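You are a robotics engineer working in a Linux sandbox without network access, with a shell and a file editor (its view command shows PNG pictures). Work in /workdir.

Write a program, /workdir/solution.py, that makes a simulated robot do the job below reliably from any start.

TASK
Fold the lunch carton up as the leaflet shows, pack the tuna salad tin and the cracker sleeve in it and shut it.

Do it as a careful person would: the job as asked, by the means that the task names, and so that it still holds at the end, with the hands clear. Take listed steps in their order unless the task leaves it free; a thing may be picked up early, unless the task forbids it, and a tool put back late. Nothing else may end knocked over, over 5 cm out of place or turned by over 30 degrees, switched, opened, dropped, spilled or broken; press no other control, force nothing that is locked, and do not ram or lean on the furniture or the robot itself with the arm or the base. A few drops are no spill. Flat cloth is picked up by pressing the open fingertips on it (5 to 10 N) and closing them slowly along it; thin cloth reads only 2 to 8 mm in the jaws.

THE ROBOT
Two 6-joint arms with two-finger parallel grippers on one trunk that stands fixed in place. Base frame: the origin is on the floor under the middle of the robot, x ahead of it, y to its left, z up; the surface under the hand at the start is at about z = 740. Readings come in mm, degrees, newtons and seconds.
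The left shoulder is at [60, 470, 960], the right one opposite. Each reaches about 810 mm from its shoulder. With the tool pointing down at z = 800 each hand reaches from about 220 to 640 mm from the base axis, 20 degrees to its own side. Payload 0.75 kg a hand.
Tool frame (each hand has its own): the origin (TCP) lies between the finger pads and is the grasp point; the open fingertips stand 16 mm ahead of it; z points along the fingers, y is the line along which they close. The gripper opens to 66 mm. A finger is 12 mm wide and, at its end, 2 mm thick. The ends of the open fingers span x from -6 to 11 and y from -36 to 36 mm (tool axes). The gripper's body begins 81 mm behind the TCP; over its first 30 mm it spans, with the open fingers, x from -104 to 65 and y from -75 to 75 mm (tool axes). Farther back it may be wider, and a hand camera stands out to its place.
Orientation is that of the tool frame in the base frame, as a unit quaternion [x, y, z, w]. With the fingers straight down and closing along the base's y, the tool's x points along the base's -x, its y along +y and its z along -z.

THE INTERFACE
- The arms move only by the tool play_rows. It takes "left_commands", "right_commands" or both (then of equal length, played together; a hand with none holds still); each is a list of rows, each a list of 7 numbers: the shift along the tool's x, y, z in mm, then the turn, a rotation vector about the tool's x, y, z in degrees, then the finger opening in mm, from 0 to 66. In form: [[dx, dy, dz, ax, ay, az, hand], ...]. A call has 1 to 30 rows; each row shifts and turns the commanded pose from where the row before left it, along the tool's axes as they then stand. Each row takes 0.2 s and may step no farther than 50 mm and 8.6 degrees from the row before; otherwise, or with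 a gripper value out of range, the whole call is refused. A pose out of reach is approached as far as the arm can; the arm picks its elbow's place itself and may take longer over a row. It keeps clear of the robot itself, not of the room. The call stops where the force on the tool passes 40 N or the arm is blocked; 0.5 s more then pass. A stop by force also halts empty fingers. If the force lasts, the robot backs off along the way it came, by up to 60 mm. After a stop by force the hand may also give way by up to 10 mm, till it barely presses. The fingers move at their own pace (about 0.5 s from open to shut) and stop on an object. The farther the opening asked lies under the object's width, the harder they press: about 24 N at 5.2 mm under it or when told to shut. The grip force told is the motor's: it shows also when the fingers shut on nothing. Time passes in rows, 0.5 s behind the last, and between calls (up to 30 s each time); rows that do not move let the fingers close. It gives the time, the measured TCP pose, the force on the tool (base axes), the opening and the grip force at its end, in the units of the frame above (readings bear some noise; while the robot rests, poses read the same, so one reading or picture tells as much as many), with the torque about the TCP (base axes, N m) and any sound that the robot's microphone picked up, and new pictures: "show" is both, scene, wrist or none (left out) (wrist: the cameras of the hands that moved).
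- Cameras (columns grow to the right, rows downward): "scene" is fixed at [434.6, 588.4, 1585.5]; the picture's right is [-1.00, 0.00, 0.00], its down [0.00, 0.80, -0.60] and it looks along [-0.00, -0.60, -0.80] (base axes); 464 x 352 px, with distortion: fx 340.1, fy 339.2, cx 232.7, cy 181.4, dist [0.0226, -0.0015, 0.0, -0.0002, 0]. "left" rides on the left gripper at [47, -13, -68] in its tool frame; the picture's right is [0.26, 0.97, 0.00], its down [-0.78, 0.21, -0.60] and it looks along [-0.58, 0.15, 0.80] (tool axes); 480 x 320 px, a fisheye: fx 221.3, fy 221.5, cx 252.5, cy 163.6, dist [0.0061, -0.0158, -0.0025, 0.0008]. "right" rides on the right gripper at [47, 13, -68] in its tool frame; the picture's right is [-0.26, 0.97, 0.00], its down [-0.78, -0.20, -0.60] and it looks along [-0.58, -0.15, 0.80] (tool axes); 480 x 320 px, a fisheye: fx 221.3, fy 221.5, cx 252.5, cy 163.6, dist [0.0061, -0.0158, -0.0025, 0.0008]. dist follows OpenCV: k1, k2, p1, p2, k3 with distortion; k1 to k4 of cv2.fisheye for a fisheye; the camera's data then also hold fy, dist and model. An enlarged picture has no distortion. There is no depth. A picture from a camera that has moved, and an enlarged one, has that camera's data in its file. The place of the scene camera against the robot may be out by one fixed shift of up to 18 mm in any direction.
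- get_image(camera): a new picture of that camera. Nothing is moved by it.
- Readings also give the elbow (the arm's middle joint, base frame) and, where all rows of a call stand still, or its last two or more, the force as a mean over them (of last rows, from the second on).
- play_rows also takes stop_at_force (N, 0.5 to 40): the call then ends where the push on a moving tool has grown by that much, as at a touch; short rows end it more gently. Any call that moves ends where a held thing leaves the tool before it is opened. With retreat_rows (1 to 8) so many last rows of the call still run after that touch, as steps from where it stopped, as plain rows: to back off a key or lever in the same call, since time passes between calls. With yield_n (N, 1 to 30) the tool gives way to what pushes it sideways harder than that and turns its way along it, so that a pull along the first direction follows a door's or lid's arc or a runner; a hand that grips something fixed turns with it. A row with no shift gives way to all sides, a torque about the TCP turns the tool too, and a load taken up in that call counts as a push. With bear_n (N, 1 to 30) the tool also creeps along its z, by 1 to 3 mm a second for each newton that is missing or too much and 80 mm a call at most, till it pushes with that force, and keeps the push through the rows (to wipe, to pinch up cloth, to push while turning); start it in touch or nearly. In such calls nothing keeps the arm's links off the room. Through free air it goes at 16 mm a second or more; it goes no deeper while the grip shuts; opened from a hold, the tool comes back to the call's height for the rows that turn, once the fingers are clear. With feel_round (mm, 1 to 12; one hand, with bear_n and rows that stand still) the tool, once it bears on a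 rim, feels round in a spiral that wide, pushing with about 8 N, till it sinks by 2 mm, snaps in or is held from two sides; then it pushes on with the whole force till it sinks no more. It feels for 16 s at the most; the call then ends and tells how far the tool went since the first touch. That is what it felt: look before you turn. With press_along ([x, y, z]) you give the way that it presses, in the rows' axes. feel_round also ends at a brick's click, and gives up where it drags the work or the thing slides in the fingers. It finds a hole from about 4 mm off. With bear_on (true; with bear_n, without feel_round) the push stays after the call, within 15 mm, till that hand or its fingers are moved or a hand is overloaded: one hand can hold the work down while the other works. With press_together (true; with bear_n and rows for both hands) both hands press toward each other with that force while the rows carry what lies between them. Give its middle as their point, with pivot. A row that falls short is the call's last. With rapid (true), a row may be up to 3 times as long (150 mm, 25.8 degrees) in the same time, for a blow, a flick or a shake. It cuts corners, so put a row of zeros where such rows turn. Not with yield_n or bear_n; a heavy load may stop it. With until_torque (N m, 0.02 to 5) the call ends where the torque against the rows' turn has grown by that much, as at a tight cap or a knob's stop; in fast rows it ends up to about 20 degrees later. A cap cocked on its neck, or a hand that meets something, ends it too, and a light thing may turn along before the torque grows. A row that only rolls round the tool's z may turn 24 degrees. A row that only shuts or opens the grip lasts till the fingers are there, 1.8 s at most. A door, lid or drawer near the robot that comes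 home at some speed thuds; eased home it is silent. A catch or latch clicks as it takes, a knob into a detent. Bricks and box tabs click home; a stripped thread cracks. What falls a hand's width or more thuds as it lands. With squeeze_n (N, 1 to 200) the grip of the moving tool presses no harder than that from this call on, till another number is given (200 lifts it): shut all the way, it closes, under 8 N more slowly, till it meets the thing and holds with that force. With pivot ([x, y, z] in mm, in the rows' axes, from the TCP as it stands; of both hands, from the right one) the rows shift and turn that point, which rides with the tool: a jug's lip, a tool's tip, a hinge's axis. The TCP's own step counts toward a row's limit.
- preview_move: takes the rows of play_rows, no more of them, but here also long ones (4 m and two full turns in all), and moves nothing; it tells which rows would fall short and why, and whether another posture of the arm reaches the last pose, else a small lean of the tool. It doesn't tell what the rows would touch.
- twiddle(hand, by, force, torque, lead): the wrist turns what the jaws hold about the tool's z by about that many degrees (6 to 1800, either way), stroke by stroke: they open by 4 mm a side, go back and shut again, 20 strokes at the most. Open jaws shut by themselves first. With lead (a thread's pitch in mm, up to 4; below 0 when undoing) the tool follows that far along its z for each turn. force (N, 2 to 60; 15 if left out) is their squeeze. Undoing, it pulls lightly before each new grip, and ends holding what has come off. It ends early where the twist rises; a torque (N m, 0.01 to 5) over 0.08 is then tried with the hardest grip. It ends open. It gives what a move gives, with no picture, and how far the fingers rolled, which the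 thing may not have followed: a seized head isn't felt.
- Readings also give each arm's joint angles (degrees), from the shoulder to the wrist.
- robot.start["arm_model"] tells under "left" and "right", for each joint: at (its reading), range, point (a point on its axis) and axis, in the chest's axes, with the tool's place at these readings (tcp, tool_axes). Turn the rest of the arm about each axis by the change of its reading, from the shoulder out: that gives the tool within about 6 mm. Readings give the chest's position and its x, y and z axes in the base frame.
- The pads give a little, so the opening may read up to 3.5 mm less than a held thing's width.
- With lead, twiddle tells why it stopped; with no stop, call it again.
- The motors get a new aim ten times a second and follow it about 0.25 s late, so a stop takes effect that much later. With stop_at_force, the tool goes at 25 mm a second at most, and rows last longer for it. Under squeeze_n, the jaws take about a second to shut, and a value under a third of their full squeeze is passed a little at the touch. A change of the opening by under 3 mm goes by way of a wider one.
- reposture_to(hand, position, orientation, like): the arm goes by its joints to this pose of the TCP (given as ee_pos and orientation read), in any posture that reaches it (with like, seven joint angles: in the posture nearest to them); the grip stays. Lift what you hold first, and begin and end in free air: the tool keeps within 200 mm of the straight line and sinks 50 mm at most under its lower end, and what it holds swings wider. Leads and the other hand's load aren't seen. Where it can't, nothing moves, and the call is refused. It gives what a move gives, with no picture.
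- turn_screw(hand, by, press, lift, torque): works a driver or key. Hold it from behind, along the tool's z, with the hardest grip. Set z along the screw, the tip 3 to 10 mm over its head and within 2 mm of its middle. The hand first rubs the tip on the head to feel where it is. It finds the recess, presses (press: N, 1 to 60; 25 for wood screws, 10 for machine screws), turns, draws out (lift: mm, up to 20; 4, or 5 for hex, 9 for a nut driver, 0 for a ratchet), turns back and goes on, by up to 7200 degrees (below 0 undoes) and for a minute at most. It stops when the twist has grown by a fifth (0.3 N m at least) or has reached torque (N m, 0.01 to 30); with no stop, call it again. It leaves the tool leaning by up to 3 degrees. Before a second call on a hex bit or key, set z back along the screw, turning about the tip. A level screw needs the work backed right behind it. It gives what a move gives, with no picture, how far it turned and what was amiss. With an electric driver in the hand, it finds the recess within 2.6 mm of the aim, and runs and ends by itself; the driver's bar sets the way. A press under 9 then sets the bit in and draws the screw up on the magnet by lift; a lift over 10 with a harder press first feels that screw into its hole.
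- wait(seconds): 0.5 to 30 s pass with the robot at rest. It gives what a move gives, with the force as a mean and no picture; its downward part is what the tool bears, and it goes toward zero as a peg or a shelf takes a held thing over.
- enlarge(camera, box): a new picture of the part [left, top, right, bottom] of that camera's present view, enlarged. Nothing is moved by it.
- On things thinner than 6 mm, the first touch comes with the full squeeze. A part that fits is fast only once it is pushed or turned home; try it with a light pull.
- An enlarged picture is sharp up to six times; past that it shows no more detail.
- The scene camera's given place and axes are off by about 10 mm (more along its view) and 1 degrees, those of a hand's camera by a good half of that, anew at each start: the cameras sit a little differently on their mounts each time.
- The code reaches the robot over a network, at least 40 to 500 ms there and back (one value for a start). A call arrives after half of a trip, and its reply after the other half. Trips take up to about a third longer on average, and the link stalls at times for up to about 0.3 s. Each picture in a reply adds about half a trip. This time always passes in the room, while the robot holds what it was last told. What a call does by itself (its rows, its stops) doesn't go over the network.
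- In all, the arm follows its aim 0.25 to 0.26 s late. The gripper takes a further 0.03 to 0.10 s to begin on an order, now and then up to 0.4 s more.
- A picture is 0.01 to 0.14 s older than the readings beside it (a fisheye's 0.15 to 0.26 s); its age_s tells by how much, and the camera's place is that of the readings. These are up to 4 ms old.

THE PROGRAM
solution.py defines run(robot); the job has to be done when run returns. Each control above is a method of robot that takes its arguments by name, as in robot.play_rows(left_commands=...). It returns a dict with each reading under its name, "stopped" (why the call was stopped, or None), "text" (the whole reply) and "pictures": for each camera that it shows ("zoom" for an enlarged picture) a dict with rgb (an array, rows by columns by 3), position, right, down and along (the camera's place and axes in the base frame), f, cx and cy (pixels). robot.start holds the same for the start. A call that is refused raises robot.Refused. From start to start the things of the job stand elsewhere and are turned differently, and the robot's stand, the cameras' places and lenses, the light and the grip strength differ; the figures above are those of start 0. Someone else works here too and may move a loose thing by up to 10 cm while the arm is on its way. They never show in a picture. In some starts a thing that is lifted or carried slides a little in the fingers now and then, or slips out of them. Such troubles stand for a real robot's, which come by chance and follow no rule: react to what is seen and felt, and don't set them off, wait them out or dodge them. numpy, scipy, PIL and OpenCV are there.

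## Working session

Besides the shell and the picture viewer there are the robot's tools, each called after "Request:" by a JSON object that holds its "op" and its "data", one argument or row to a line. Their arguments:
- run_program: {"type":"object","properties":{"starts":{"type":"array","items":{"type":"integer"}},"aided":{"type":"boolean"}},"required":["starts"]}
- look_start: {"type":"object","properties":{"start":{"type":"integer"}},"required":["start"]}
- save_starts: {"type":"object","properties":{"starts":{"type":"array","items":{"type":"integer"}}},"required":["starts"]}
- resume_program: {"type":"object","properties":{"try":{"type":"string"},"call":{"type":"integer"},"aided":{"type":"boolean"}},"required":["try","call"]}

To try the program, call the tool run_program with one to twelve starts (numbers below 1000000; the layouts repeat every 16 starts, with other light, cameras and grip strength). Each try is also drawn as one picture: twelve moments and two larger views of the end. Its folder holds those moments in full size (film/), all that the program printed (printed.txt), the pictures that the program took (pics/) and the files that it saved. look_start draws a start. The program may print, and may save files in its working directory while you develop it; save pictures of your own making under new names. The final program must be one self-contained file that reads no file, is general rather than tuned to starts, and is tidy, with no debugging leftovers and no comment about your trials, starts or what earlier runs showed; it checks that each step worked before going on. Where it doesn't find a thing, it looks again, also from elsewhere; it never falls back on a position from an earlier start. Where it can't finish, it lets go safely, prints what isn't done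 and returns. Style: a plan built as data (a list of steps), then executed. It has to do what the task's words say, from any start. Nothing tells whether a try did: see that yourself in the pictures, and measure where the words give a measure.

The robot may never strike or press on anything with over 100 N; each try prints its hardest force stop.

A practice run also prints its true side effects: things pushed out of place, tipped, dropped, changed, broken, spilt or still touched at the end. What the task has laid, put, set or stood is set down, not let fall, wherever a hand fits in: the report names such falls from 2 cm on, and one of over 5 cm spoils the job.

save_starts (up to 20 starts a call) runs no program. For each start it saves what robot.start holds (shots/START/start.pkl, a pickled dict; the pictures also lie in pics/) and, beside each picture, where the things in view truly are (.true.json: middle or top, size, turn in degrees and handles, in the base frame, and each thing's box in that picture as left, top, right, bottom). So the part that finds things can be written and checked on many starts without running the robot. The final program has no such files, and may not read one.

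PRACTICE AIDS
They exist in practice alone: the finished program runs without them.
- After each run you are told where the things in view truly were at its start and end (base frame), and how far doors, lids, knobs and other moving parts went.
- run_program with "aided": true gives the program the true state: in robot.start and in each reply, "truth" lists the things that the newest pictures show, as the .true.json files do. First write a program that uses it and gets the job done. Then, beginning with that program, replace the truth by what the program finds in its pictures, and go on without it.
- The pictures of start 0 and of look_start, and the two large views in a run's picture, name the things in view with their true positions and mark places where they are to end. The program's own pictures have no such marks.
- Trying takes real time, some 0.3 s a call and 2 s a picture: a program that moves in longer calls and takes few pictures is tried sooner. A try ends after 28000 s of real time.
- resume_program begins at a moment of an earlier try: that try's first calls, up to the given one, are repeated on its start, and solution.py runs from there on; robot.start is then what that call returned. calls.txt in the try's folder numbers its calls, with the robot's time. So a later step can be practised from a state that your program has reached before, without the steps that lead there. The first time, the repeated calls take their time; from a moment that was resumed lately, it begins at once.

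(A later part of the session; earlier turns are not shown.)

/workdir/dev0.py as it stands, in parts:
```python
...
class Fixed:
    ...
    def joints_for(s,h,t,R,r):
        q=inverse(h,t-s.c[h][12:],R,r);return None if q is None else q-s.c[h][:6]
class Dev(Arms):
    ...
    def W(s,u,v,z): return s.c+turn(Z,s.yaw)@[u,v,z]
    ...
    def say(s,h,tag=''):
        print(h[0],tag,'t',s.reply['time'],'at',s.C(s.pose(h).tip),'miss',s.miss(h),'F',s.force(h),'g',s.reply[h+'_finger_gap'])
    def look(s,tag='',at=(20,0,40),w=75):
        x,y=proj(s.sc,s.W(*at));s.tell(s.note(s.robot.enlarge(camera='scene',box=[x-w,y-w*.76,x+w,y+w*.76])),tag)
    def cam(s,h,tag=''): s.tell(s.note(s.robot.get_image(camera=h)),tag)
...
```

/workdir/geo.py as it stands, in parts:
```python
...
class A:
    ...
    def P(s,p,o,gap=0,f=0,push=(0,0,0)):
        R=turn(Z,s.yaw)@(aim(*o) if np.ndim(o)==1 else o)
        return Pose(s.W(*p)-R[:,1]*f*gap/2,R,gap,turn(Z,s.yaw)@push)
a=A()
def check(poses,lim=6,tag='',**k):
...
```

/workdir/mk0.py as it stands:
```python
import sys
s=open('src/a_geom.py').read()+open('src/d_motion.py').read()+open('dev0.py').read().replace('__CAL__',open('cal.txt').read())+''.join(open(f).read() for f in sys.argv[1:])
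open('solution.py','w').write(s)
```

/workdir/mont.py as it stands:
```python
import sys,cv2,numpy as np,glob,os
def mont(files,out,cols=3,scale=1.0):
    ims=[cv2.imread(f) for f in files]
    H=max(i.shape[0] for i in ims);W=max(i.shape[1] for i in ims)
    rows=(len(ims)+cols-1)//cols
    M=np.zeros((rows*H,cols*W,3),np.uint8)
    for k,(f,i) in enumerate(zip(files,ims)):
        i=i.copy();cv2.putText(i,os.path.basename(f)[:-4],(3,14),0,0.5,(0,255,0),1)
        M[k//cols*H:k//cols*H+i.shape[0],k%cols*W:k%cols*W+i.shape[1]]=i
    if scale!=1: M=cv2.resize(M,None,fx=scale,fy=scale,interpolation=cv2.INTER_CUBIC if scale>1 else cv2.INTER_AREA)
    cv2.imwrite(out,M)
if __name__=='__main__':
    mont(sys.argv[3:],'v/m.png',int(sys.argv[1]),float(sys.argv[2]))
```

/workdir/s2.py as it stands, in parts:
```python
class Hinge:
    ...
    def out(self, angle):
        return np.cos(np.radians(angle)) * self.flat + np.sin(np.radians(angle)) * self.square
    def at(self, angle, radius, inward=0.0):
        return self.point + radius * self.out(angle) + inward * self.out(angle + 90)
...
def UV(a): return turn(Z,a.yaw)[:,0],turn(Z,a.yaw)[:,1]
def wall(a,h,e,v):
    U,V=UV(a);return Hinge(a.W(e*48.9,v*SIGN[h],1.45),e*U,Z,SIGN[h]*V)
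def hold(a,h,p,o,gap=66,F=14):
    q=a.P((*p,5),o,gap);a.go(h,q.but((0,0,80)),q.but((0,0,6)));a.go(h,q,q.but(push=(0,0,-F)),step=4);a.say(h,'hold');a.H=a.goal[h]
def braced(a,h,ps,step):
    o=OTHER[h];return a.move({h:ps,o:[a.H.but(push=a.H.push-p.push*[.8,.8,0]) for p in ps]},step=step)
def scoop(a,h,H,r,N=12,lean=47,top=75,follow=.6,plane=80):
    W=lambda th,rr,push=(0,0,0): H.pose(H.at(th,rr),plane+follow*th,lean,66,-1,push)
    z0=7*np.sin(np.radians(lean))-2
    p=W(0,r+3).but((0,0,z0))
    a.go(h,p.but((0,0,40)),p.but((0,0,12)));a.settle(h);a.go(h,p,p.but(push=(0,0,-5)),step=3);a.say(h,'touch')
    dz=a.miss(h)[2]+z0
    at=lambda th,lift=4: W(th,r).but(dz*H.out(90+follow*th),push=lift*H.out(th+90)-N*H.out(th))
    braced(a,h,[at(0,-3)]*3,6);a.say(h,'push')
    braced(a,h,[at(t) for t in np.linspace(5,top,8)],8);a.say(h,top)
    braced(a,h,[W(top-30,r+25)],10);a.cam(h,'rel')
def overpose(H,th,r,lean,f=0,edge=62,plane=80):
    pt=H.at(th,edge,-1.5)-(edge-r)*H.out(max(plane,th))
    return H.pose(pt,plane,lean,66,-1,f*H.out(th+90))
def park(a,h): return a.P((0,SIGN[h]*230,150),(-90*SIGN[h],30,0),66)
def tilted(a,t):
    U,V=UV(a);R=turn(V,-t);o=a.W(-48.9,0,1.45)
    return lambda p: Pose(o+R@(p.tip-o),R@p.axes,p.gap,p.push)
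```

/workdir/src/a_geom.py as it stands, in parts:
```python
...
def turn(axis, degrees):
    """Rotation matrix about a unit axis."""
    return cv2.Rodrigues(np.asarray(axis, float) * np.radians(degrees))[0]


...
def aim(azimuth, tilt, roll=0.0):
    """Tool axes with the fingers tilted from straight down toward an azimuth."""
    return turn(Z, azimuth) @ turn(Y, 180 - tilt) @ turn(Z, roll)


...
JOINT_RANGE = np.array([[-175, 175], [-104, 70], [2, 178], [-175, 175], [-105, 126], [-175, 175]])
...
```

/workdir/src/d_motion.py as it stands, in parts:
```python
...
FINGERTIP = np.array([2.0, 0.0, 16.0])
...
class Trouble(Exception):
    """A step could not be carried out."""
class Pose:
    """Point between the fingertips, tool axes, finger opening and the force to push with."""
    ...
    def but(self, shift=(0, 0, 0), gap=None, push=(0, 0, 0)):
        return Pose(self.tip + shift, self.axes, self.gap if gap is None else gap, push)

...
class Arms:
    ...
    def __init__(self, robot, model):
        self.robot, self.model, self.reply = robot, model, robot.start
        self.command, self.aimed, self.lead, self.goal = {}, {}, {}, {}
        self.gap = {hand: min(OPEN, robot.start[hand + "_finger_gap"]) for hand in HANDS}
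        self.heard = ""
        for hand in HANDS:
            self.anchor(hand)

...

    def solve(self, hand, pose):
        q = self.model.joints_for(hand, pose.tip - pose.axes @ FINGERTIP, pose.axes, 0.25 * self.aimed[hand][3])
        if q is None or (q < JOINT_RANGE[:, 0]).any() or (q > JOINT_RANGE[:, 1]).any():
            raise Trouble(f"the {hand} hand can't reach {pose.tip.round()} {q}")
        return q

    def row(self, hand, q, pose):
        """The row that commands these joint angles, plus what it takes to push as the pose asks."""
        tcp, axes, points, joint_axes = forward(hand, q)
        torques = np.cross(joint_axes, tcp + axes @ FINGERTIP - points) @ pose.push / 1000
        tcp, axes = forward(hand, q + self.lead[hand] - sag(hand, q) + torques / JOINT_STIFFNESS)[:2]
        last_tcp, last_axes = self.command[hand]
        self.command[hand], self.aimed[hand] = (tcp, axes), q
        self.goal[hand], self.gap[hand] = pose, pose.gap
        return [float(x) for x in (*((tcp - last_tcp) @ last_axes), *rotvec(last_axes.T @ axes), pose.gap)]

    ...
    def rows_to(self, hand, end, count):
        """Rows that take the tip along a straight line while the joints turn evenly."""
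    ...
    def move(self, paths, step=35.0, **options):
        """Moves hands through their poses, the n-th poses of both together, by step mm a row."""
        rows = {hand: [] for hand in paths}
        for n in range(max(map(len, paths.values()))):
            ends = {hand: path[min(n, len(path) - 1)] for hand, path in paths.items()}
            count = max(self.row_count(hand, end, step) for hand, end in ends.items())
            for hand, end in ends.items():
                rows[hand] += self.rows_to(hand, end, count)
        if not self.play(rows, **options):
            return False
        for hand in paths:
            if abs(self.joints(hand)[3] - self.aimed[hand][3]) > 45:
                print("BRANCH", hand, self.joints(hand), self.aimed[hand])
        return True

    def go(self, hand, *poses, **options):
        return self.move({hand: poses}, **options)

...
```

```bash
cd /workdir && cat > g1.py <<'E'
exec(open('geo.py').read());exec(open('s2.py').read())
a.c[0]=390
H=wall(a,'left',-1,55)
for o in ((120,45,0),(120,45,-30),(120,45,30),(125,40,0),(110,30,0),(115,35,0)):
  hp=a.P((20,25,5),o,0);print(o)
  for t in (90,110,130,145,160): check({'right':hp},tag=t,F=t,lim=10)
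E
python3 g1.py | sed 's/tip.\/table 1, //g'
```

```text
(120, 45, 0)
90 R[54, 51, 63, -104], f+/table 6, f-/table 6
110 R[54, 51, 63, -104], f+/table 6, f-/table 6
130 R[54, 51, 63, -104], f+/table 6, f-/table 6, rail/F 7, rail/rfe 8
145 R[54, 51, 63, -104], f+/table 6, f+/F 9, f-/table 6
160 R[54, 51, 63, -104], tip+/F 9, f+/table 6, f+/F 4, f-/table 6
(120, 45, -30)
90 R[55, 51, 63, -134], tip-/table 2, f+/table 5, f-/table 7
110 R[55, 51, 63, -134], tip-/table 2, f+/table 5, f-/table 7
130 R[55, 51, 63, -134], tip-/table 2, f+/table 5, f-/table 7, rail/F 8, rail/rfe 9
145 R[55, 51, 63, -134], tip-/table 2, f+/table 5, f+/F 6, f-/table 7
160 R[55, 51, 63, -134], tip-/table 2, f+/table 5, f+/F 2, f-/table 7, f-/F 8
(120, 45, 30)
90 R[54, 51, 64, -74], tip+/table 2, f+/table 7, f-/table 5
110 R[54, 51, 64, -74], tip+/table 2, f+/table 7, f-/table 5
130 R[54, 51, 64, -74], tip+/table 2, f+/table 7, f-/table 5
145 R[54, 51, 64, -74], tip+/table 2, f+/table 7, f-/table 5
160 R[54, 51, 64, -74], tip+/table 2, f+/table 7, f+/F 7, f-/table 5
(125, 40, 0)
90 R[47, 43, 68, -100], tip+/table 2, tip-/table 2, f+/table 7, f-/table 7
110 R[47, 43, 68, -100], tip+/table 2, tip-/table 2, f+/table 7, f-/table 7
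130 R[47, 43, 68, -100], tip+/table 2, tip-/table 2, f+/table 7, f-/table 7
145 R[47, 43, 68, -100], tip+/table 2, tip-/table 2, f+/table 7, f+/F 9, f-/table 7
160 R[47, 43, 68, -100], tip+/table 2, tip+/F 9, tip-/table 2, f+/table 7, f+/F 4, f-/table 7
(110, 30, 0)
90 R[59, 34, 54, -82], tip+/table 2, tip-/table 2, f+/table 9, f-/table 9
110 R[59, 34, 54, -82], tip+/table 2, tip-/table 2, f+/table 9, f-/table 9
130 R[59, 34, 54, -82], tip+/table 2, tip-/table 2, f+/table 9, f-/table 9
145 R[59, 34, 54, -82], tip+/table 2, tip-/table 2, f+/table 9, f+/F 4, f-/table 9
160 R[59, 34, 54, -82], tip+/table 2, tip+/F 9, tip-/table 2, f+/table 9, f+/F 2, f-/table 9
(115, 35, 0)
90 R[58, 40, 57, -92], tip+/table 2, tip-/table 2, f+/table 8, f-/table 8
110 R[58, 40, 57, -92], tip+/table 2, tip-/table 2, f+/table 8, f-/table 8
130 R[58, 40, 57, -92], tip+/table 2, tip-/table 2, f+/table 8, f-/table 8
145 R[58, 40, 57, -92], tip+/table 2, tip-/table 2, f+/table 8, f+/F 6, f-/table 8
160 R[58, 40, 57, -92], tip+/table 2, tip+/F 9, tip-/table 2, f+/table 8, f+/F 2, f-/table 8
```

```bash
cd /workdir && python3 - <<'E'
s=open('src/d_motion.py').read()
old=s[s.index("    def solve("):s.index("    def row(")]
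new='''    def joints_for(self, hand, pose, roll):
        q = self.model.joints_for(hand, pose.tip - pose.axes @ FINGERTIP, pose.axes, roll)
        return None if q is None or (q < JOINT_RANGE[:, 0]).any() or (q > JOINT_RANGE[:, 1]).any() else q

    def solve(self, hand, pose):
        roll = self.roll.get(hand, self.aimed[hand][3])
        q = self.joints_for(hand, pose, roll)
        if q is None:
            raise Trouble(f"the {hand} hand can't reach {pose.tip.round()}")
        return q

    def choose_wrist(self, hand, poses):
        """Of the wrist's two postures, sets the one for the next move that runs best through these poses."""
        options = []
        for roll in (self.aimed[hand][3], self.aimed[hand][3] % 360 - 180):
            track = [self.aimed[hand]]
            for pose in poses:
                q = self.joints_for(hand, pose, track[-1][3] if len(track) > 1 else roll)
                if q is None or len(track) > 1 and abs(q - track[-1]).max() > 180:
                    break
                track.append(q)
            else:
                strain = np.maximum(abs(np.array(track[1:])[:, [3, 5]]) - 120, 0).max()
                options.append((abs(track[1] - track[0]).max() + 6 * strain, track[1][3]))
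        if not options:
            raise Trouble(f"the {hand} hand can't work at {poses[-1].tip.round()}")
        self.roll[hand] = min(options)[1]

'''
s=s.replace(old,new)
s=s.replace('''                rows[hand] += self.rows_to(hand, end, count)
''','''                rows[hand] += self.rows_to(hand, end, count)
                self.roll.pop(hand, None)
''').replace("self.command, self.aimed, self.lead, self.goal = {}, {}, {}, {}","self.command, self.aimed, self.lead, self.goal, self.roll = {}, {}, {}, {}, {}")
open('src/d_motion.py','w').write(s)
s=open('s2.py').read()
s=s.replace("q=a.P((*p,5),o,gap);a.go(h,q.but((0,0,80))","q=a.P((*p,5),o,gap);a.choose_wrist(h,[q.but((0,0,80)),q]);a.go(h,q.but((0,0,80))")
s=s.replace("    a.go(h,p.but((0,0,40)),p.but((0,0,12)))","    a.choose_wrist(h,[p.but((0,0,70))]+[W(t,r) for t in (0,25,50,75)]);a.go(h,p.but((0,0,70)),p.but((0,0,12)))")
open('s2.py','w').write(s)
E
cat > e.py <<'E'
def front(a):
    h='left';P=a.P
    a.move({'left':[P((-60,180,120),(-90,45,0),66)],'right':[P((0,-40,120),(110,35,0),0)]})
    hold(a,'right',(20,22),(122,45,30),0,22)
    H=wall(a,h,-1,50)
    for k in range(3):
        if a.ang['F']<18: scoop(a,h,H,62.2)
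    t0=a.ang['F'];p=overpose(H,t0,48,47)
    a.go(h,p.but(8*H.flat+25*Z),p.but(8*H.flat),p,step=12)
    braced(a,h,[overpose(H,t,48,47,6) for t in np.linspace(t0+10,160,10)],10);a.say(h,'over');a.cam(h)
    braced(a,h,[overpose(H,t,48,47,0) for t in np.linspace(150,70,6)],10);a.cam(h,'rel');a.look()
def back(a):
    h='left';o='right';F=a.ang['F']
    a.go(o,a.goal[o].but((0,0,20)),a.goal[o].but((0,-50,90),66))
    G=wall(a,h,-1,45);g=lambda t,gap=0,d=(0,0,0): G.pose(G.at(t,45)+d,t,50,gap)
    a.go(h,g(F,50));a.go(h,g(F,0));a.say(h,'grip')
    d=np.array([415,-15,740])-a.c
    a.go(h,g(F-20,0,d/2),g(F-40,0,d),step=10);a.c=a.c+d;c,y=a.c,a.yaw;a.say(h,'tilted');a.look();print(a.T['lunch carton']);a.c,a.yaw=c,y
    B=wall(a,o,1,70);b=lambda t,th,gap=0,ex=0: tilted(a,t)(B.pose(B.at(th,42),th+ex,55,gap))
    p=b(30,0,66,8);turning=[b(0,t) for t in np.linspace(70,133,6)]
    a.choose_wrist(o,[p.back(90),p]+turning)
    a.go(o,p.back(100).but((0,0,40)),p.back(90));a.go(o,p,step=15);a.say(o,'in');a.cam(o);a.c,a.yaw=c,y
    a.go(o,b(33,0));a.say(o,'grip')
    a.move({h:[g(F-22,0,d),g(F-11,0,d),g(F,0,d)],o:[b(22,20),b(11,40),b(0,60)]},step=8);a.look();a.c,a.yaw=c,y
    a.go(h,a.goal[h].but(gap=40));a.go(h,a.goal[h].back(70),park(a,h))
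    a.go(o,*turning,step=10);a.say(o,'over');a.look();a.robot.wait(seconds=30);a.robot.wait(seconds=30);a.c,a.yaw=c,y
    a.go(o,*[b(0,t) for t in np.linspace(125,82,5)],step=10)
    a.go(o,a.goal[o].but(gap=50));a.go(o,a.goal[o].back(90),park(a,o));a.look()
def run(robot):
    a=Dev(robot);front(a);back(a)
E
sed -i 's/    p=b(30,0,66,8);turning/    p=b(30,0,66,8);turning/; s/a.go(o,a.goal\[o\].but((0,0,20)),a.goal\[o\].but((0,-50,90),66))/a.go(o,a.goal[o].but((0,0,20)),a.goal[o].but((0,-50,90),66),park(a,o))/' e.py; python3 mk0.py s2.py e.py
```

```text
(no output)
```

Request:
{"op": "run_program", "data": {
  "starts": [0],
  "aided": true
}}

```text
start 0: the program ran to its end; ended at 155 s after 48 calls; force stops 0; side effects: none; picture: runs/023_start0/film.png
truly, at the start (base frame, mm): lunch carton middle [382.0, -1.0, 741.0], turned -92.0 degrees; tuna salad tin middle [433.0, 342.0, 749.0], turned -69.0 degrees; lunch carton inside top [386.0, -1.0, 743.0], turned -92.0 degrees; cracker sleeve middle [360.0, -313.0, 749.0], turned -81.0 degrees; lunch carton left front ear middle [306.0, 102.0, 741.0], turned to -0.0 degrees (shut 90.0, open 0.0); lunch carton left outer wall middle [386.0, 114.0, 741.0], turned to -0.0 degrees (shut 90.0, open 0.0); lunch carton left wall top middle [387.0, 148.0, 741.0], turned to -0.0 degrees (shut 90.0, open 0.0); lunch carton left inner wall middle [388.0, 182.0, 741.0], turned to -0.0 degrees (shut 90.0, open 0.0); lunch carton right wall top middle [377.0, -151.0, 741.0], turned to -0.0 degrees (shut 90.0, open 0.0); lunch carton right front ear middle [300.0, -100.0, 741.0], turned to -0.0 degrees (shut 90.0, open 0.0); lunch carton right inner wall middle [376.0, -185.0, 741.0], turned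 to -0.0 degrees (shut 90.0, open 0.0); lunch carton right outer wall middle [378.0, -116.0, 741.0], turned to -0.0 degrees (shut 90.0, open 0.0); lunch carton front wall middle [302.0, 1.0, 741.0], turned to 0.0 degrees (shut 90.0, open 0.0); lunch carton left back ear middle [464.0, 97.0, 741.0], turned to 0.0 degrees (shut 90.0, open 0.0); lunch carton right back ear middle [458.0, -105.0, 741.0], turned to 0.0 degrees (shut 90.0, open 0.0); lunch carton back wall middle [463.0, -4.0, 741.0], turned to -0.0 degrees (shut 90.0, open 0.0)
truly, at the end (base frame, mm): lunch carton middle [417.0, -15.0, 742.0], turned -92.0 degrees; tuna salad tin middle [433.0, 342.0, 749.0], turned -69.0 degrees; lunch carton inside top [421.0, -15.0, 743.0], turned -92.0 degrees; cracker sleeve middle [360.0, -313.0, 749.0], turned -81.0 degrees; lunch carton right inner wall middle [411.0, -198.0, 742.0], turned to -0.0 degrees (shut 90.0, open 0.0); lunch carton left inner wall middle [423.0, 169.0, 742.0], turned to -0.0 degrees (shut 90.0, open 0.0); lunch carton right wall top middle [412.0, -165.0, 742.0], turned to -0.0 degrees (shut 90.0, open 0.0); lunch carton right front ear middle [355.0, -114.0, 770.0], turned to -6.6 degrees (shut 90.0, open 0.0); lunch carton right outer wall middle [413.0, -130.0, 742.0], turned to 0.4 degrees (shut 90.0, open 0.0); lunch carton left front ear middle [361.0, 88.0, 770.0], turned to -6.5 degrees (shut 90.0, open 0.0); lunch carton left outer wall middle [421.0, 100.0, 742.0], turned to 0.3 degrees (shut 90.0, open 0.0); lunch carton left back ear middle [499.0, 84.0, 742.0], turned to 0.4 degrees (shut 90.0, open 0.0); lunch carton right back ear middle [493.0, -119.0, 742.0], turned to 0.4 degrees (shut 90.0, open 0.0); lunch carton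 left lid wing middle [579.0, 75.0, 742.0], turned to 0.4 degrees (shut 90.0, open 0.0); lunch carton right lid wing middle [573.0, -115.0, 742.0], turned to 0.2 degrees (shut 90.0, open 0.0); lunch carton front wall middle [360.0, -13.0, 772.0], turned to 75.5 degrees (shut 90.0, open 0.0)
truly, parts that move: lunch carton left front ear turns from 90 (shut) to 0 (open) degrees: -0 at the start, -25.4 to -0 on the way, -6.5 at the end; lunch carton left outer wall turns from 90 (shut) to 0 (open) degrees: -0 at the start, -0 to 0.7 on the way, 0.3 at the end; lunch carton left wall top turns from 90 (shut) to 0 (open) degrees: -0 at the start, -0.1 to -0 on the way, -0 at the end; lunch carton left inner wall turns from 90 (shut) to 0 (open) degrees: -0 at the start, -0 to -0 on the way, -0 at the end; lunch carton right wall top turns from 90 (shut) to 0 (open) degrees: -0 at the start, -0 to -0 on the way, -0 at the end; lunch carton right front ear turns from 90 (shut) to 0 (open) degrees: -0 at the start, -25.4 to -0 on the way, -6.6 at the end; lunch carton right inner wall turns from 90 (shut) to 0 (open) degrees: -0 at the start, -0 to -0 on the way, -0 at the end; lunch carton right outer wall turns from 90 (shut) to 0 (open) degrees: -0 at the start, -0 to 0.4 on the way, 0.4 at the end
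r hold t 10.8 at [20.8 22.   4.7] miss [ 0.8 -0.  -0.3] F [-1.5 -1.6 22.3] g 0.0
l touch t 20.3 at [-80.2  49.4  10.2] miss [ 1.3 -0.6 -0.1] F [-1.5  4.1  9.7] g 66.0
l push t 21.6 at [-78.8  50.    9.9] miss [-0.2  0.  -0.3] F [-11.    3.5   6.7] g 66.0
l 75 t 25.9 at [-21.8  61.6  32.9] miss [ 14.4  11.1 -11.9] F [-5.4  3.2  3.2] g 66.0
  LOOK rel [384.   -1.2] -2.1 0 F=10
l touch t 33.2 at [-82.6  49.1  10.2] miss [ 1.1 -0.5 -0.1] F [-2.4  4.8  8.7] g 65.8
l push t 34.5 at [-75.3  50.9  10.1] miss [ 5.4  1.1 -0.2] F [-12.5   5.5   6.6] g 66.0
l 75 t 38.8 at [-36.   51.1  38.7] miss [ 2.   1.3 -6. ] F [-8.5  0.7  6.1] g 66.0
  LOOK rel [385.   -1.2] -2.8 0 F=38
l over t 48.4 at [14.6 38.8 33.8] miss [-10.4 -10.8   8.8] F [-12.1   7.4  18.4] g 66.0
  LOOK  [385.   -1.2] -2.8 0 F=146 lfe=-25 rfe=-25
  LOOK rel [385.   -1.2] -2.8 0 F=76 lfe=-10 rfe=-10
  LOOK  [385.   -1.2] -2.8 0 F=76 lfe=-10 rfe=-10
l grip t 57.2 at [-59.7  46.2  44. ] miss [ 0.3  1.2 -1.1] F [ 0.5 -0.1  4. ] g 2.5
l tilted t 60.1 at [-85.5  44.   30.6] miss [-0.1 -1.   2.9] F [-3.2  9.9 14.8] g 2.4
  LOOK  [415.7 -15.3] -1.8 6 F=42 lfe=-7 rfe=-7
{'name': 'lunch carton', 'centre': [416.0, -15.0, 750.0], 'size': [166.0, 98.0, 3.0], 'yaw': -92.0, 'tilt': 6, 'foot_top_z': [743.0, 756.0]}
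r in t 70.3 at [ 70.7 -69.2  70.9] miss [-1.5  0.9 -0.5] F [3.1 0.4 1.1] g 65.9
  LOOK  [415.3 -16. ] -1.9 6 F=42 lfe=-7
r grip t 72.0 at [ 68.  -68.6  77.6] miss [-0.2  1.4 -0. ] F [-8.2 -3.   2.8] g 0.0
  LOOK  [416.2 -14.7] -1.7 0 F=76 lfe=-6 low=1 rfe=-7
r over t 85.3 at [ 19.6 -70.   29. ] miss [-0.7 -0.  -3.2] F [1.5 1.  3.3] g 0.0
  LOOK  [417.  -14.7] -1.9 0 F=76 lfe=-6 rfe=-7
  LOOK  [417.  -14.8] -2.1 0 lfe=-6 rfe=-7
```

```bash
cd /workdir && ls runs/023_start0/pics | grep png | tr '\n' ' '; python3 mont.py 3 0.9 $(ls runs/023_start0/pics/*.png | tail -8 | head -6)
```

```text
000_left.png 000_right.png 000_scene.png 016_left.png 025_left.png 029_left.png 031_left.png 032_zoom.png 039_zoom.png 044_right.png 048_zoom.png 053_zoom.png 062_zoom.png 
```

View /workdir/v/m.png

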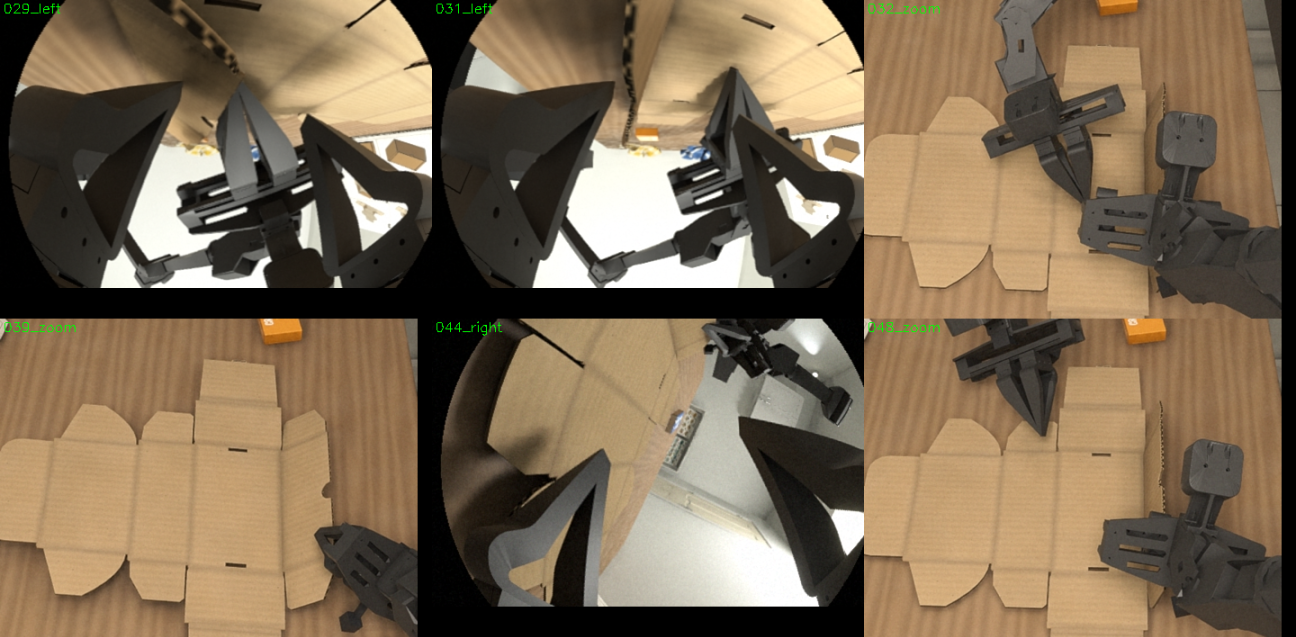

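```bash
cd /workdir
sed -n 20,36p runs/023_start0/calls.txt | cut -c1-100
cat > e.py <<'E'
def back(a):
    h='left';o='right'
    a.move({o:[a.goal[o].but((0,0,20)),a.goal[o].but((0,-20,90))],h:[a.goal[h].back(50),a.goal[h].back(110)]})
    hold(a,o,(10,55),(90,45,0),0,22)
    H=wall(a,h,1,86)
    for k in range(3):
        if a.ang.get('B',0)<22: scoop(a,h,H,61.3,N=10,follow=.8)
    a.look()
    t0=a.ang['B'];B=wall(a,h,1,72);b=lambda th,gap=0,off=0,f=0: B.pose(B.at(th,42,off),th,55,gap,push=f*B.out(th+90))
    p=b(55,66,-15);turning=[b(t) for t in np.linspace(75,133,6)]
    a.choose_wrist(h,[p.back(80),p]+turning)
    a.go(h,a.goal[h].back(50),p.back(80));a.go(h,p,step=15);a.say(h,'in');a.cam(h)
    a.go(h,*[b(55+10*k,66*(1-k),-15*(1-k),3*k) for k in np.linspace(.1,1,10)],step=5);a.say(h,'grip');a.cam(h)
    a.go(o,a.goal[o].but((0,0,15)),a.goal[o].back(130),park(a,o))
    a.go(h,*turning,step=10);a.say(h,'over');a.look();a.robot.wait(seconds=30);a.robot.wait(seconds=30)
    a.go(h,*[b(t) for t in np.linspace(125,82,5)],step=10)
    a.go(h,a.goal[h].but(gap=50));a.go(h,a.goal[h].back(90),park(a,h));a.look()
def run(robot):
    a=Dev(robot);back(a)
E
python3 mk0.py s2.py e.py
```

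```text
20 40.6 s get_image
21 43.7 s play_rows
22 48.4 s play_rows
23 48.6 s get_image
24 51.6 s play_rows
25 51.7 s get_image
26 51.9 s enlarge
27 54.9 s play_rows
28 56.2 s play_rows
29 57.2 s play_rows
30 60.1 s play_rows
31 60.2 s enlarge
32 67.0 s play_rows
33 68.3 s play_rows
34 70.3 s play_rows
35 70.5 s get_image
36 72.0 s play_rows
```

Request:
{"op": "resume_program", "data": {
  "try": "023_start0",
  "call": 26,
  "aided": true
}}

```text
start 0: the program ran to its end; ended at 194 s after 46 calls; force stops 0; side effects: none; picture: runs/024_start0/film.png
truly, at the start (base frame, mm): lunch carton middle [382.0, -1.0, 741.0], turned -92.0 degrees; tuna salad tin middle [433.0, 342.0, 749.0], turned -69.0 degrees; lunch carton inside top [386.0, -1.0, 743.0], turned -92.0 degrees; cracker sleeve middle [360.0, -313.0, 749.0], turned -81.0 degrees; lunch carton left front ear middle [306.0, 102.0, 741.0], turned to -0.0 degrees (shut 90.0, open 0.0); lunch carton left outer wall middle [386.0, 114.0, 741.0], turned to -0.0 degrees (shut 90.0, open 0.0); lunch carton left wall top middle [387.0, 148.0, 741.0], turned to -0.0 degrees (shut 90.0, open 0.0); lunch carton left inner wall middle [388.0, 182.0, 741.0], turned to -0.0 degrees (shut 90.0, open 0.0); lunch carton right wall top middle [377.0, -151.0, 741.0], turned to -0.0 degrees (shut 90.0, open 0.0); lunch carton right front ear middle [300.0, -100.0, 741.0], turned to -0.0 degrees (shut 90.0, open 0.0); lunch carton right inner wall middle [376.0, -185.0, 741.0], turned to -0.0 degrees (shut 90.0, open 0.0); lunch carton right outer wall middle [378.0, -116.0, 741.0], turned to -0.0 degrees (shut 90.0, open 0.0); lunch carton front wall middle [302.0, 1.0, 741.0], turned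 to 0.0 degrees (shut 90.0, open 0.0); lunch carton left back ear middle [464.0, 97.0, 741.0], turned to 0.0 degrees (shut 90.0, open 0.0); lunch carton right back ear middle [458.0, -105.0, 741.0], turned to 0.0 degrees (shut 90.0, open 0.0); lunch carton back wall middle [463.0, -4.0, 741.0], turned to -0.0 degrees (shut 90.0, open 0.0)
truly, at the end (base frame, mm): lunch carton middle [343.0, -3.0, 755.0], turned -95.0 degrees; tuna salad tin middle [433.0, 342.0, 749.0], turned -69.0 degrees; lunch carton inside top [347.0, -4.0, 756.0], turned -95.0 degrees; cracker sleeve middle [360.0, -313.0, 749.0], turned -81.0 degrees; lunch carton back wall middle [421.0, -11.0, 742.0], turned to 16.4 degrees (shut 90.0, open 0.0); lunch carton left back ear middle [428.0, 86.0, 755.0], turned to 35.7 degrees (shut 90.0, open 0.0); lunch carton front wall middle [292.0, 1.0, 799.0], turned to 68.0 degrees (shut 90.0, open 0.0); lunch carton left outer wall middle [353.0, 111.0, 755.0], turned to -0.0 degrees (shut 90.0, open 0.0); lunch carton lid middle [500.0, -18.0, 742.0], turned to -0.7 degrees (shut 90.0, open 0.0); lunch carton left front ear middle [298.0, 102.0, 798.0], turned to -9.9 degrees (shut 90.0, open 0.0); lunch carton right back ear middle [410.0, -111.0, 742.0], turned to 0.0 degrees (shut 90.0, open 0.0); lunch carton left lid wing middle [508.0, 77.0, 742.0], turned to -0.9 degrees (shut 90.0, open 0.0); lunch carton left wall top middle [356.0, 146.0, 755.0], turned to -0.0 degrees (shut 90.0, open 0.0); lunch carton right outer wall middle [332.0, -118.0, 755.0], turned to 0.2 degrees (shut 90.0, open 0.0); lunch carton left inner wall middle [360.0, 180.0, 755.0], turned to -0.0 degrees (shut 90.0, open 0.0); lunch carton right front ear middle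 [280.0, -99.0, 798.0], turned to -9.9 degrees (shut 90.0, open 0.0)
truly, parts that move: lunch carton left front ear turns from 90 (shut) to 0 (open) degrees: -0 at the start, -25.4 to -0 on the way, -9.9 at the end; lunch carton left outer wall turns from 90 (shut) to 0 (open) degrees: -0 at the start, -0 to 0.3 on the way, -0 at the end; lunch carton left wall top turns from 90 (shut) to 0 (open) degrees: -0 at the start, -0.1 to -0 on the way, -0 at the end; lunch carton left inner wall turns from 90 (shut) to 0 (open) degrees: -0 at the start, -0 to -0 on the way, -0 at the end; lunch carton right wall top turns from 90 (shut) to 0 (open) degrees: -0 at the start, -0 to -0 on the way, -0 at the end; lunch carton right front ear turns from 90 (shut) to 0 (open) degrees: -0 at the start, -25.4 to -0 on the way, -9.9 at the end; lunch carton right inner wall turns from 90 (shut) to 0 (open) degrees: -0 at the start, -0 to -0 on the way, -0 at the end; lunch carton right outer wall turns from 90 (shut) to 0 (open) degrees: -0 at the start, -0 to 0.8 on the way, 0.2 at the end
r hold t 59.2 at [ 8.  55.1  5.3] miss [-2.   0.2  0.3] F [-4.2 -5.4 24.6] g 0.0
l touch t 66.2 at [81.2 86.  10.5] miss [ 0.5 -0.   0.2] F [-5.3  2.5  8.2] g 65.3
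l push t 67.5 at [78.  87.3 10.1] miss [ 0.3  1.2 -0.4] F [16.3 -3.4 -1.5] g 66.0
l 75 t 72.9 at [41.1 90.  31.2] miss [ 0.6  4.  -5.8] F [7.7 0.1 8.1] g 64.0
  LOOK rel [388.    0.7] -1.5 0 B=18 F=71 lbe=3 lfe=-10 rfe=-10 row=1
l touch t 81.6 at [80.  83.1  9.8] miss [ 0.3  0.9 -0.5] F [-7.4  6.4  9.6] g 65.3
l push t 82.9 at [74.3 82.6 10.4] miss [-2.4  0.4  0.6] F [ 9.5 -0.3  1.2] g 66.0
l 75 t 88.2 at [45.8 92.1 30.9] miss [ 5.8  8.8 -5.8] F [8.6 1.3 9.9] g 63.8
  LOOK rel [390.2   1.8] 1.1 0 B=19 F=68 L=-1 lbe=48 lfe=-10 llw=-1 rfe=-10
l touch t 98.8 at [82.8 78.  10.8] miss [1.6 0.6 0.5] F [-5.2  4.4  9.4] g 64.9
l push t 100.0 at [79.2 78.1 10.5] miss [ 1.1  0.4 -0.2] F [14.2 -2.6 -0.4] g 66.0
l 75 t 105.4 at [26.1 73.3 31.3] miss [-14.8  -7.1  -5.9] F [ 0.8  1.1 12. ] g 64.4
  LOOK rel [391.    1.7] 1.5 0 B=13 F=68 lbe=44 lfe=-10 llw=-1 rfe=-10
  LOOK  [391.    1.8] 1.5 0 B=13 F=68 lbe=44 lfe=-10 llw=-1 rfe=-10
l in t 114.0 at [87.3 76.  28.7] miss [1.9 4.1 1.4] F [-8.6  6.6  4.1] g 65.8
  LOOK  [390.2   1.8] 1.1 0 B=4 F=68 lbe=44 lfe=-10 llw=-2 rfe=-10
l grip t 116.8 at [83.3 81.5 47.1] miss [16.2  9.2  7.6] F [12.8  0.4 -1.9] g 8.5
  LOOK  [390.    1.3] 1.4 0 B=50 F=68 L=-3 lbe=21 lfe=-10 llw=-16
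  TEXT ['stopped in row 4 (left hand): the held thing left the tool; the commanded pose is now the measured one']
l over t 123.4 at [20.3 72.1 30. ] miss [-0.8 -0.4 -2.2] F [ 1.3 -0.5  2.6] g 0.0
  LOOK  [340.7  -3.2] -5.2 5 B=17 F=68 L=-1 lbe=36 lfe=-10 llw=-1
  LOOK  [342.8  -3.2] -5.2 16 B=16 F=68 L=-1 lbe=36 lfe=-10 llw=-1 rfe=-10
```

```bash
cd /workdir && ls runs/024_start0/pics | grep png | tr '\n' ' '; python3 mont.py 3 0.9 $(ls runs/024_start0/pics/*.png | tail -8 | head -6)
```

```text
033_zoom.png 037_scene.png 052_left.png 061_left.png 073_left.png 074_zoom.png 078_left.png 080_left.png 084_zoom.png 092_zoom.png 
```

View /workdir/v/m.png

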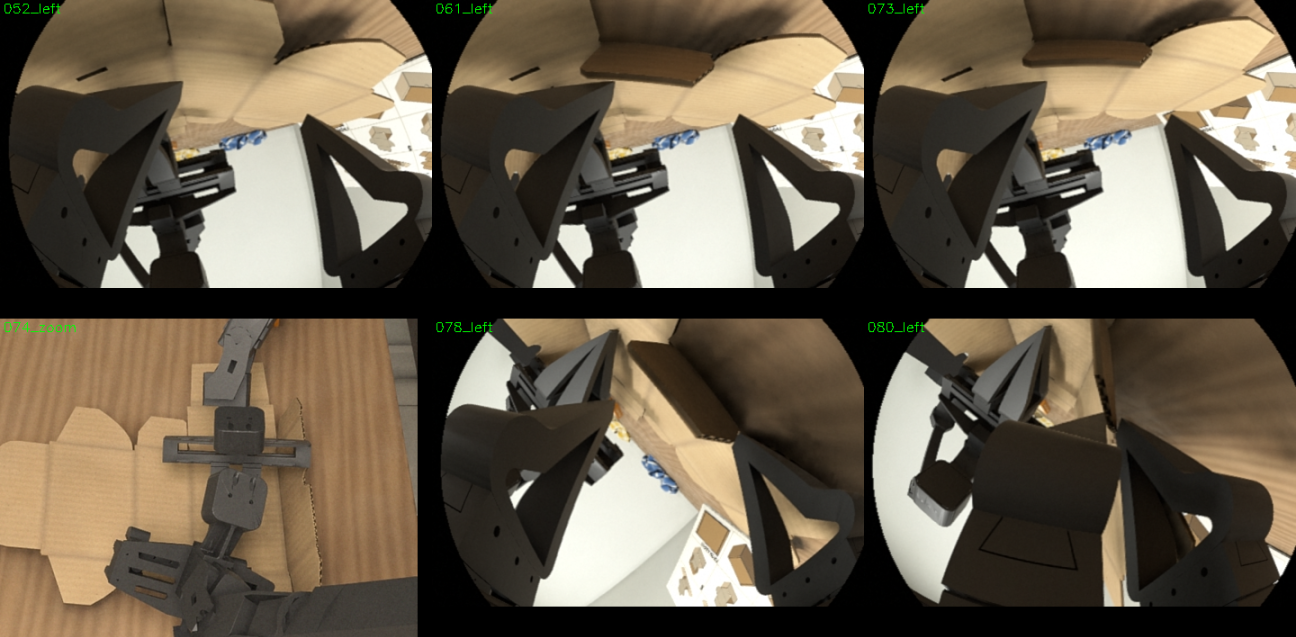

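```bash
cd /workdir && cat > g1.py <<'E'
exec(open('geo.py').read());exec(open('s2.py').read())
a.c[0]=385
for o in ((90,45,0),(90,35,90),(90,35,-90),(90,40,45)):
  hp=a.P((-10,55,5),o,0);print(o)
  for t in (45,60,75): check({'right':hp},tag=t,F=80,B=t,lim=5)
for o in ((90,55,0),(90,60,0)):
  hp=a.P((-18,-76,5),o,0);print(o)
  for t in (110,135,145): check({'right':hp},tag=t,F=80,B=t,lim=5)
for o in ((90,45,0),(90,55,0)):
  hp=a.P((-10,-115,5),o,0);print(o)
  for t in (110,135,145): check({'right':hp},tag=t,F=80,B=t,lim=5)
B=wall(a,'left',1,48)
for t in (12,18,40,60,90,120,145): check({'left':Pose(B.at(t,178,-18 if t<100 else -10),aim(-90,62,0),0)},tag=t,F=80,B=t)
E
python3 g1.py | sed 's/tip.\/table [-0-9]*, //g'
```

```text
(90, 45, 0)
45 R[82, 72, 29, -101], rail/F 0
60 R[82, 72, 29, -101], rail/F 0
75 R[82, 72, 29, -101], rail/F 0, rail/B 0, rail/L 0
(90, 35, 90)
45 R[76, 43, 32, 19], tip-/table 4
60 R[76, 43, 32, 19], hous/L 0
75 R[76, 43, 32, 19], hous/L 0
(90, 35, -90)
45 R[76, 43, 31, -161], tip+/table 4
60 R[76, 43, 31, -161], tip+/table 4
75 R[76, 43, 31, -161], tip+/table 4
(90, 40, 45)
45 R[79, 57, 29, -40], cam/F 0
60 R[79, 57, 29, -40], cam/F 0
75 R[79, 57, 29, -40], rail/B 0, rail/L 1, hous/L 0, hous/T 2, cam/F 0
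(90, 55, 0)
110 R[112, -75, -44, 31], f+/table 4, f-/table 4, hous/rlw 2, cam/table 2
135 R[112, -75, -44, 31], f+/table 4, f+/rlw 0, f-/table 4, f-/rbe 3, f-/rlw 0, cam/table 2
145 R[112, -75, -44, 31], f+/table 4, f+/rlw 0, f-/table 4, f-/rbe 0, f-/rlw 0, cam/table 2
(90, 60, 0)
110 R[112, -71, -49, 25], f+/table 3, f-/table 3, cam/table -8
135 R[112, -71, -49, 25], f+/table 3, f+/rlw 2, f-/table 3, f-/rbe 4, f-/rlw 0, cam/table -8
145 R[112, -71, -49, 25], f+/table 3, f+/rlw 0, f-/table 3, f-/rbe 0, f-/rlw 2, cam/table -8
(90, 45, 0)
110 R[114, 89, 36, -137], tip-/table 1
135 R[114, 89, 36, -137], tip-/table 1
145 R[114, 89, 36, -137], tip-/table 1
(90, 55, 0)
110 R[115, -79, -47, 28], f+/table 4, f-/table 4, cam/table 2
135 R[115, -79, -47, 28], f+/table 4, f-/table 4, cam/table 2
145 R[115, -79, -47, 28], f+/table 4, f-/table 4, cam/table 2
12 L UNREACH, f+/T 0, f-/T 0, cam/table 5
18 L[26, -66, 63, 93], f+/T 0, f-/T 0
40 L[50, -69, 60, 99], f+/T 0, f-/T 0
60 L[68, -72, 57, 104], f+/T 5, f-/T 0
90 L[92, -79, 51, 112], f-/T 3
120 L[114, 85, -44, -52], tip-/T 3, f-/T 0
145 L[125, 65, -44, -32], tip+/T 5, tip-/T 4, f-/T 4
```

```bash
cd /workdir && cat > e.py <<'E'
def back(a):
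    h='left';o='right'
    a.move({o:[a.goal[o].but((0,0,20)),a.goal[o].but((0,-20,90))],h:[a.goal[h].back(50),a.goal[h].back(110)]})
    hold(a,o,(-8,55),(90,35,-90),0,22)
    H=wall(a,h,1,86)
    scoop(a,h,H,61.3,N=10,follow=.7)
    a.look()
    t0=a.ang['B'];B=wall(a,h,1,46)
    b=lambda t: Pose(B.at(t,176,np.interp(t,[30,90],[-26,-12])),turn(Z,a.yaw)@aim(-80,58,0),0)
    p=b(t0-3);U,V=UV(a)
    a.move({o:[a.goal[o].but((0,0,20)),a.goal[o].but((0,-20,90))],h:[a.goal[h].back(80,0)]})
    hold(a,o,(0,-105),(90,45,0),0,22)
    a.choose_wrist(h,[p.but(60*V+50*Z),p]+[b(t) for t in (50,80,110,145)])
    a.go(h,p.but(60*V+50*Z),p.but(50*V),p,step=20);a.say(h,'in');a.cam(h)
    a.go(h,*[b(t) for t in np.linspace(t0+5,70,5)],step=15);a.look()
    a.go(h,*[b(t) for t in np.linspace(80,143,7)],step=15);a.say(h,'over');a.look();a.robot.wait(seconds=30);a.robot.wait(seconds=30)
    a.go(h,*[b(t) for t in np.linspace(135,65,7)],step=20);a.go(h,a.goal[h].but(100*V),park(a,h));a.look()
def run(robot):
    a=Dev(robot);back(a)
E
python3 mk0.py s2.py e.py
```

```text
(no output)
```

Request:
{"op": "resume_program", "data": {
  "try": "023_start0",
  "call": 26,
  "aided": true
}}

```text
start 0: the program ran to its end; ended at 165 s after 30 calls; force stops 0; side effects: lunch carton right side is still touched; picture: runs/025_start0/film.png
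truly, at the start (base frame, mm): lunch carton middle [382.0, -1.0, 741.0], turned -92.0 degrees; tuna salad tin middle [433.0, 342.0, 749.0], turned -69.0 degrees; lunch carton inside top [386.0, -1.0, 743.0], turned -92.0 degrees; cracker sleeve middle [360.0, -313.0, 749.0], turned -81.0 degrees; lunch carton left front ear middle [306.0, 102.0, 741.0], turned to -0.0 degrees (shut 90.0, open 0.0); lunch carton left outer wall middle [386.0, 114.0, 741.0], turned to -0.0 degrees (shut 90.0, open 0.0); lunch carton left wall top middle [387.0, 148.0, 741.0], turned to -0.0 degrees (shut 90.0, open 0.0); lunch carton left inner wall middle [388.0, 182.0, 741.0], turned to -0.0 degrees (shut 90.0, open 0.0); lunch carton right wall top middle [377.0, -151.0, 741.0], turned to -0.0 degrees (shut 90.0, open 0.0); lunch carton right front ear middle [300.0, -100.0, 741.0], turned to -0.0 degrees (shut 90.0, open 0.0); lunch carton right inner wall middle [376.0, -185.0, 741.0], turned to -0.0 degrees (shut 90.0, open 0.0); lunch carton right outer wall middle [378.0, -116.0, 741.0], turned to -0.0 degrees (shut 90.0, open 0.0); lunch carton front wall middle [302.0, 1.0, 741.0], turned to 0.0 degrees (shut 90.0, open 0.0); lunch carton left back ear middle [464.0, 97.0, 741.0], turned to 0.0 degrees (shut 90.0, open 0.0); lunch carton right back ear middle [458.0, -105.0, 741.0], turned to 0.0 degrees (shut 90.0, open 0.0); lunch carton back wall middle [463.0, -4.0, 741.0], turned to -0.0 degrees (shut 90.0, open 0.0)
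truly, at the end (base frame, mm): lunch carton middle [383.0, -4.0, 742.0], turned -91.0 degrees; tuna salad tin middle [433.0, 342.0, 749.0], turned -69.0 degrees; cracker sleeve middle [360.0, -313.0, 749.0], turned -81.0 degrees; lunch carton right outer wall middle [380.0, -119.0, 741.0], turned to 0.2 degrees (shut 90.0, open 0.0); lunch carton right wall top middle [379.0, -154.0, 741.0], turned to 0.8 degrees (shut 90.0, open 0.0); lunch carton right back ear middle [436.0, -107.0, 771.0], turned to -1.2 degrees (shut 90.0, open 0.0); lunch carton right front ear middle [320.0, -104.0, 769.0], turned to -10.0 degrees (shut 90.0, open 0.0); lunch carton right inner wall middle [379.0, -188.0, 742.0], turned to 0.0 degrees (shut 90.0, open 0.0); lunch carton right lid wing middle [449.0, -101.0, 850.0], turned to 0.0 degrees (shut 90.0, open 0.0); lunch carton back wall middle [438.0, -5.0, 773.0], turned to 79.0 degrees (shut 90.0, open 0.0); lunch carton front wall middle [326.0, -3.0, 772.0], turned to 75.5 degrees (shut 90.0, open 0.0); lunch carton lid middle [452.0, -6.0, 850.0], turned to 1.4 degrees (shut 90.0, open 0.0); lunch carton left lid wing middle [454.0, 89.0, 850.0], turned to 0.1 degrees (shut 90.0, open 0.0); lunch carton left inner wall middle [387.0, 180.0, 743.0], turned to -0.0 degrees (shut 90.0, open 0.0); lunch carton left back ear middle [441.0, 96.0, 772.0], turned to -1.3 degrees (shut 90.0, open 0.0); lunch carton left front ear middle [325.0, 98.0, 770.0], turned to -10.0 degrees (shut 90.0, open 0.0)
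truly, parts that move: lunch carton left front ear turns from 90 (shut) to 0 (open) degrees: -0 at the start, -10.1 to -0 on the way, -10 at the end; lunch carton left outer wall turns from 90 (shut) to 0 (open) degrees: -0 at the start, -0 to 0.2 on the way, 0.1 at the end; lunch carton left wall top turns from 90 (shut) to 0 (open) degrees: -0 at the start, -0.1 to -0 on the way, 0 at the end; lunch carton left inner wall turns from 90 (shut) to 0 (open) degrees: -0 at the start, -0 to -0 on the way, -0 at the end; lunch carton right wall top turns from 90 (shut) to 0 (open) degrees: -0 at the start, -0 to 0.8 on the way, 0.8 at the end; lunch carton right front ear turns from 90 (shut) to 0 (open) degrees: -0 at the start, -10.1 to -0 on the way, -10 at the end; lunch carton right inner wall turns from 90 (shut) to 0 (open) degrees: -0 at the start, -0 to -0 on the way, 0 at the end; lunch carton right outer wall turns from 90 (shut) to 0 (open) degrees: -0 at the start, -0 to 2.8 on the way, 0.2 at the end
r hold t 61.3 at [-8.  53.6  1.1] miss [-0.1 -1.4 -3.9] F [-2.  -3.5 19.6] g 0.0
l touch t 68.2 at [83.5 87.1 10.9] miss [2.8 1.  0.6] F [-1.1  2.1  5.7] g 65.6
l push t 69.4 at [78.  87.8 10.8] miss [ 0.4  1.7 -0.2] F [14.2 -2.4 -1.3] g 66.0
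l 75 t 74.2 at [40.5 88.9 38.7] miss [ 3.2  2.8 -2. ] F [ 9.1 -2.1  9.4] g 66.0
  LOOK rel [386.   -0.8] -2.1 0 B=26 F=76 lfe=-10 rfe=-10
  LOOK  [386.   -0.8] -2.1 0 B=26 F=76 lfe=-10 rfe=-10
r hold t 84.3 at [  -1.3 -103.5    5.3] miss [-1.3  1.5  0.3] F [-4.  -6.1 26.5] g 0.0
l in t 88.0 at [221.8  46.2  47.6] miss [0.4 0.1 2.6] F [-11.5   6.2   3.5] g 0.0
  LOOK  [383.1  -4.7] -1.6 1 B=25 F=76 rfe=-10 row=1
  LOOK  [383.3  -4.7] -1.7 3 B=61 F=76 L=6 rbe=-1 rfe=-10 row=3 rwt=1
l over t 96.8 at [-77.4  53.1 115.1] miss [ 4.2  2.4 -1.8] F [1.8 0.3 3.3] g 0.0
  LOOK  [383.3  -4.7] -1.7 0 B=135 F=76 L=9 lfe=-10 rbe=-6 rfe=-10 rwt=1
  LOOK  [383.   -3.9] -1.2 0 B=79 F=76 L=1 rbe=-1 rfe=-10 rwt=1
```

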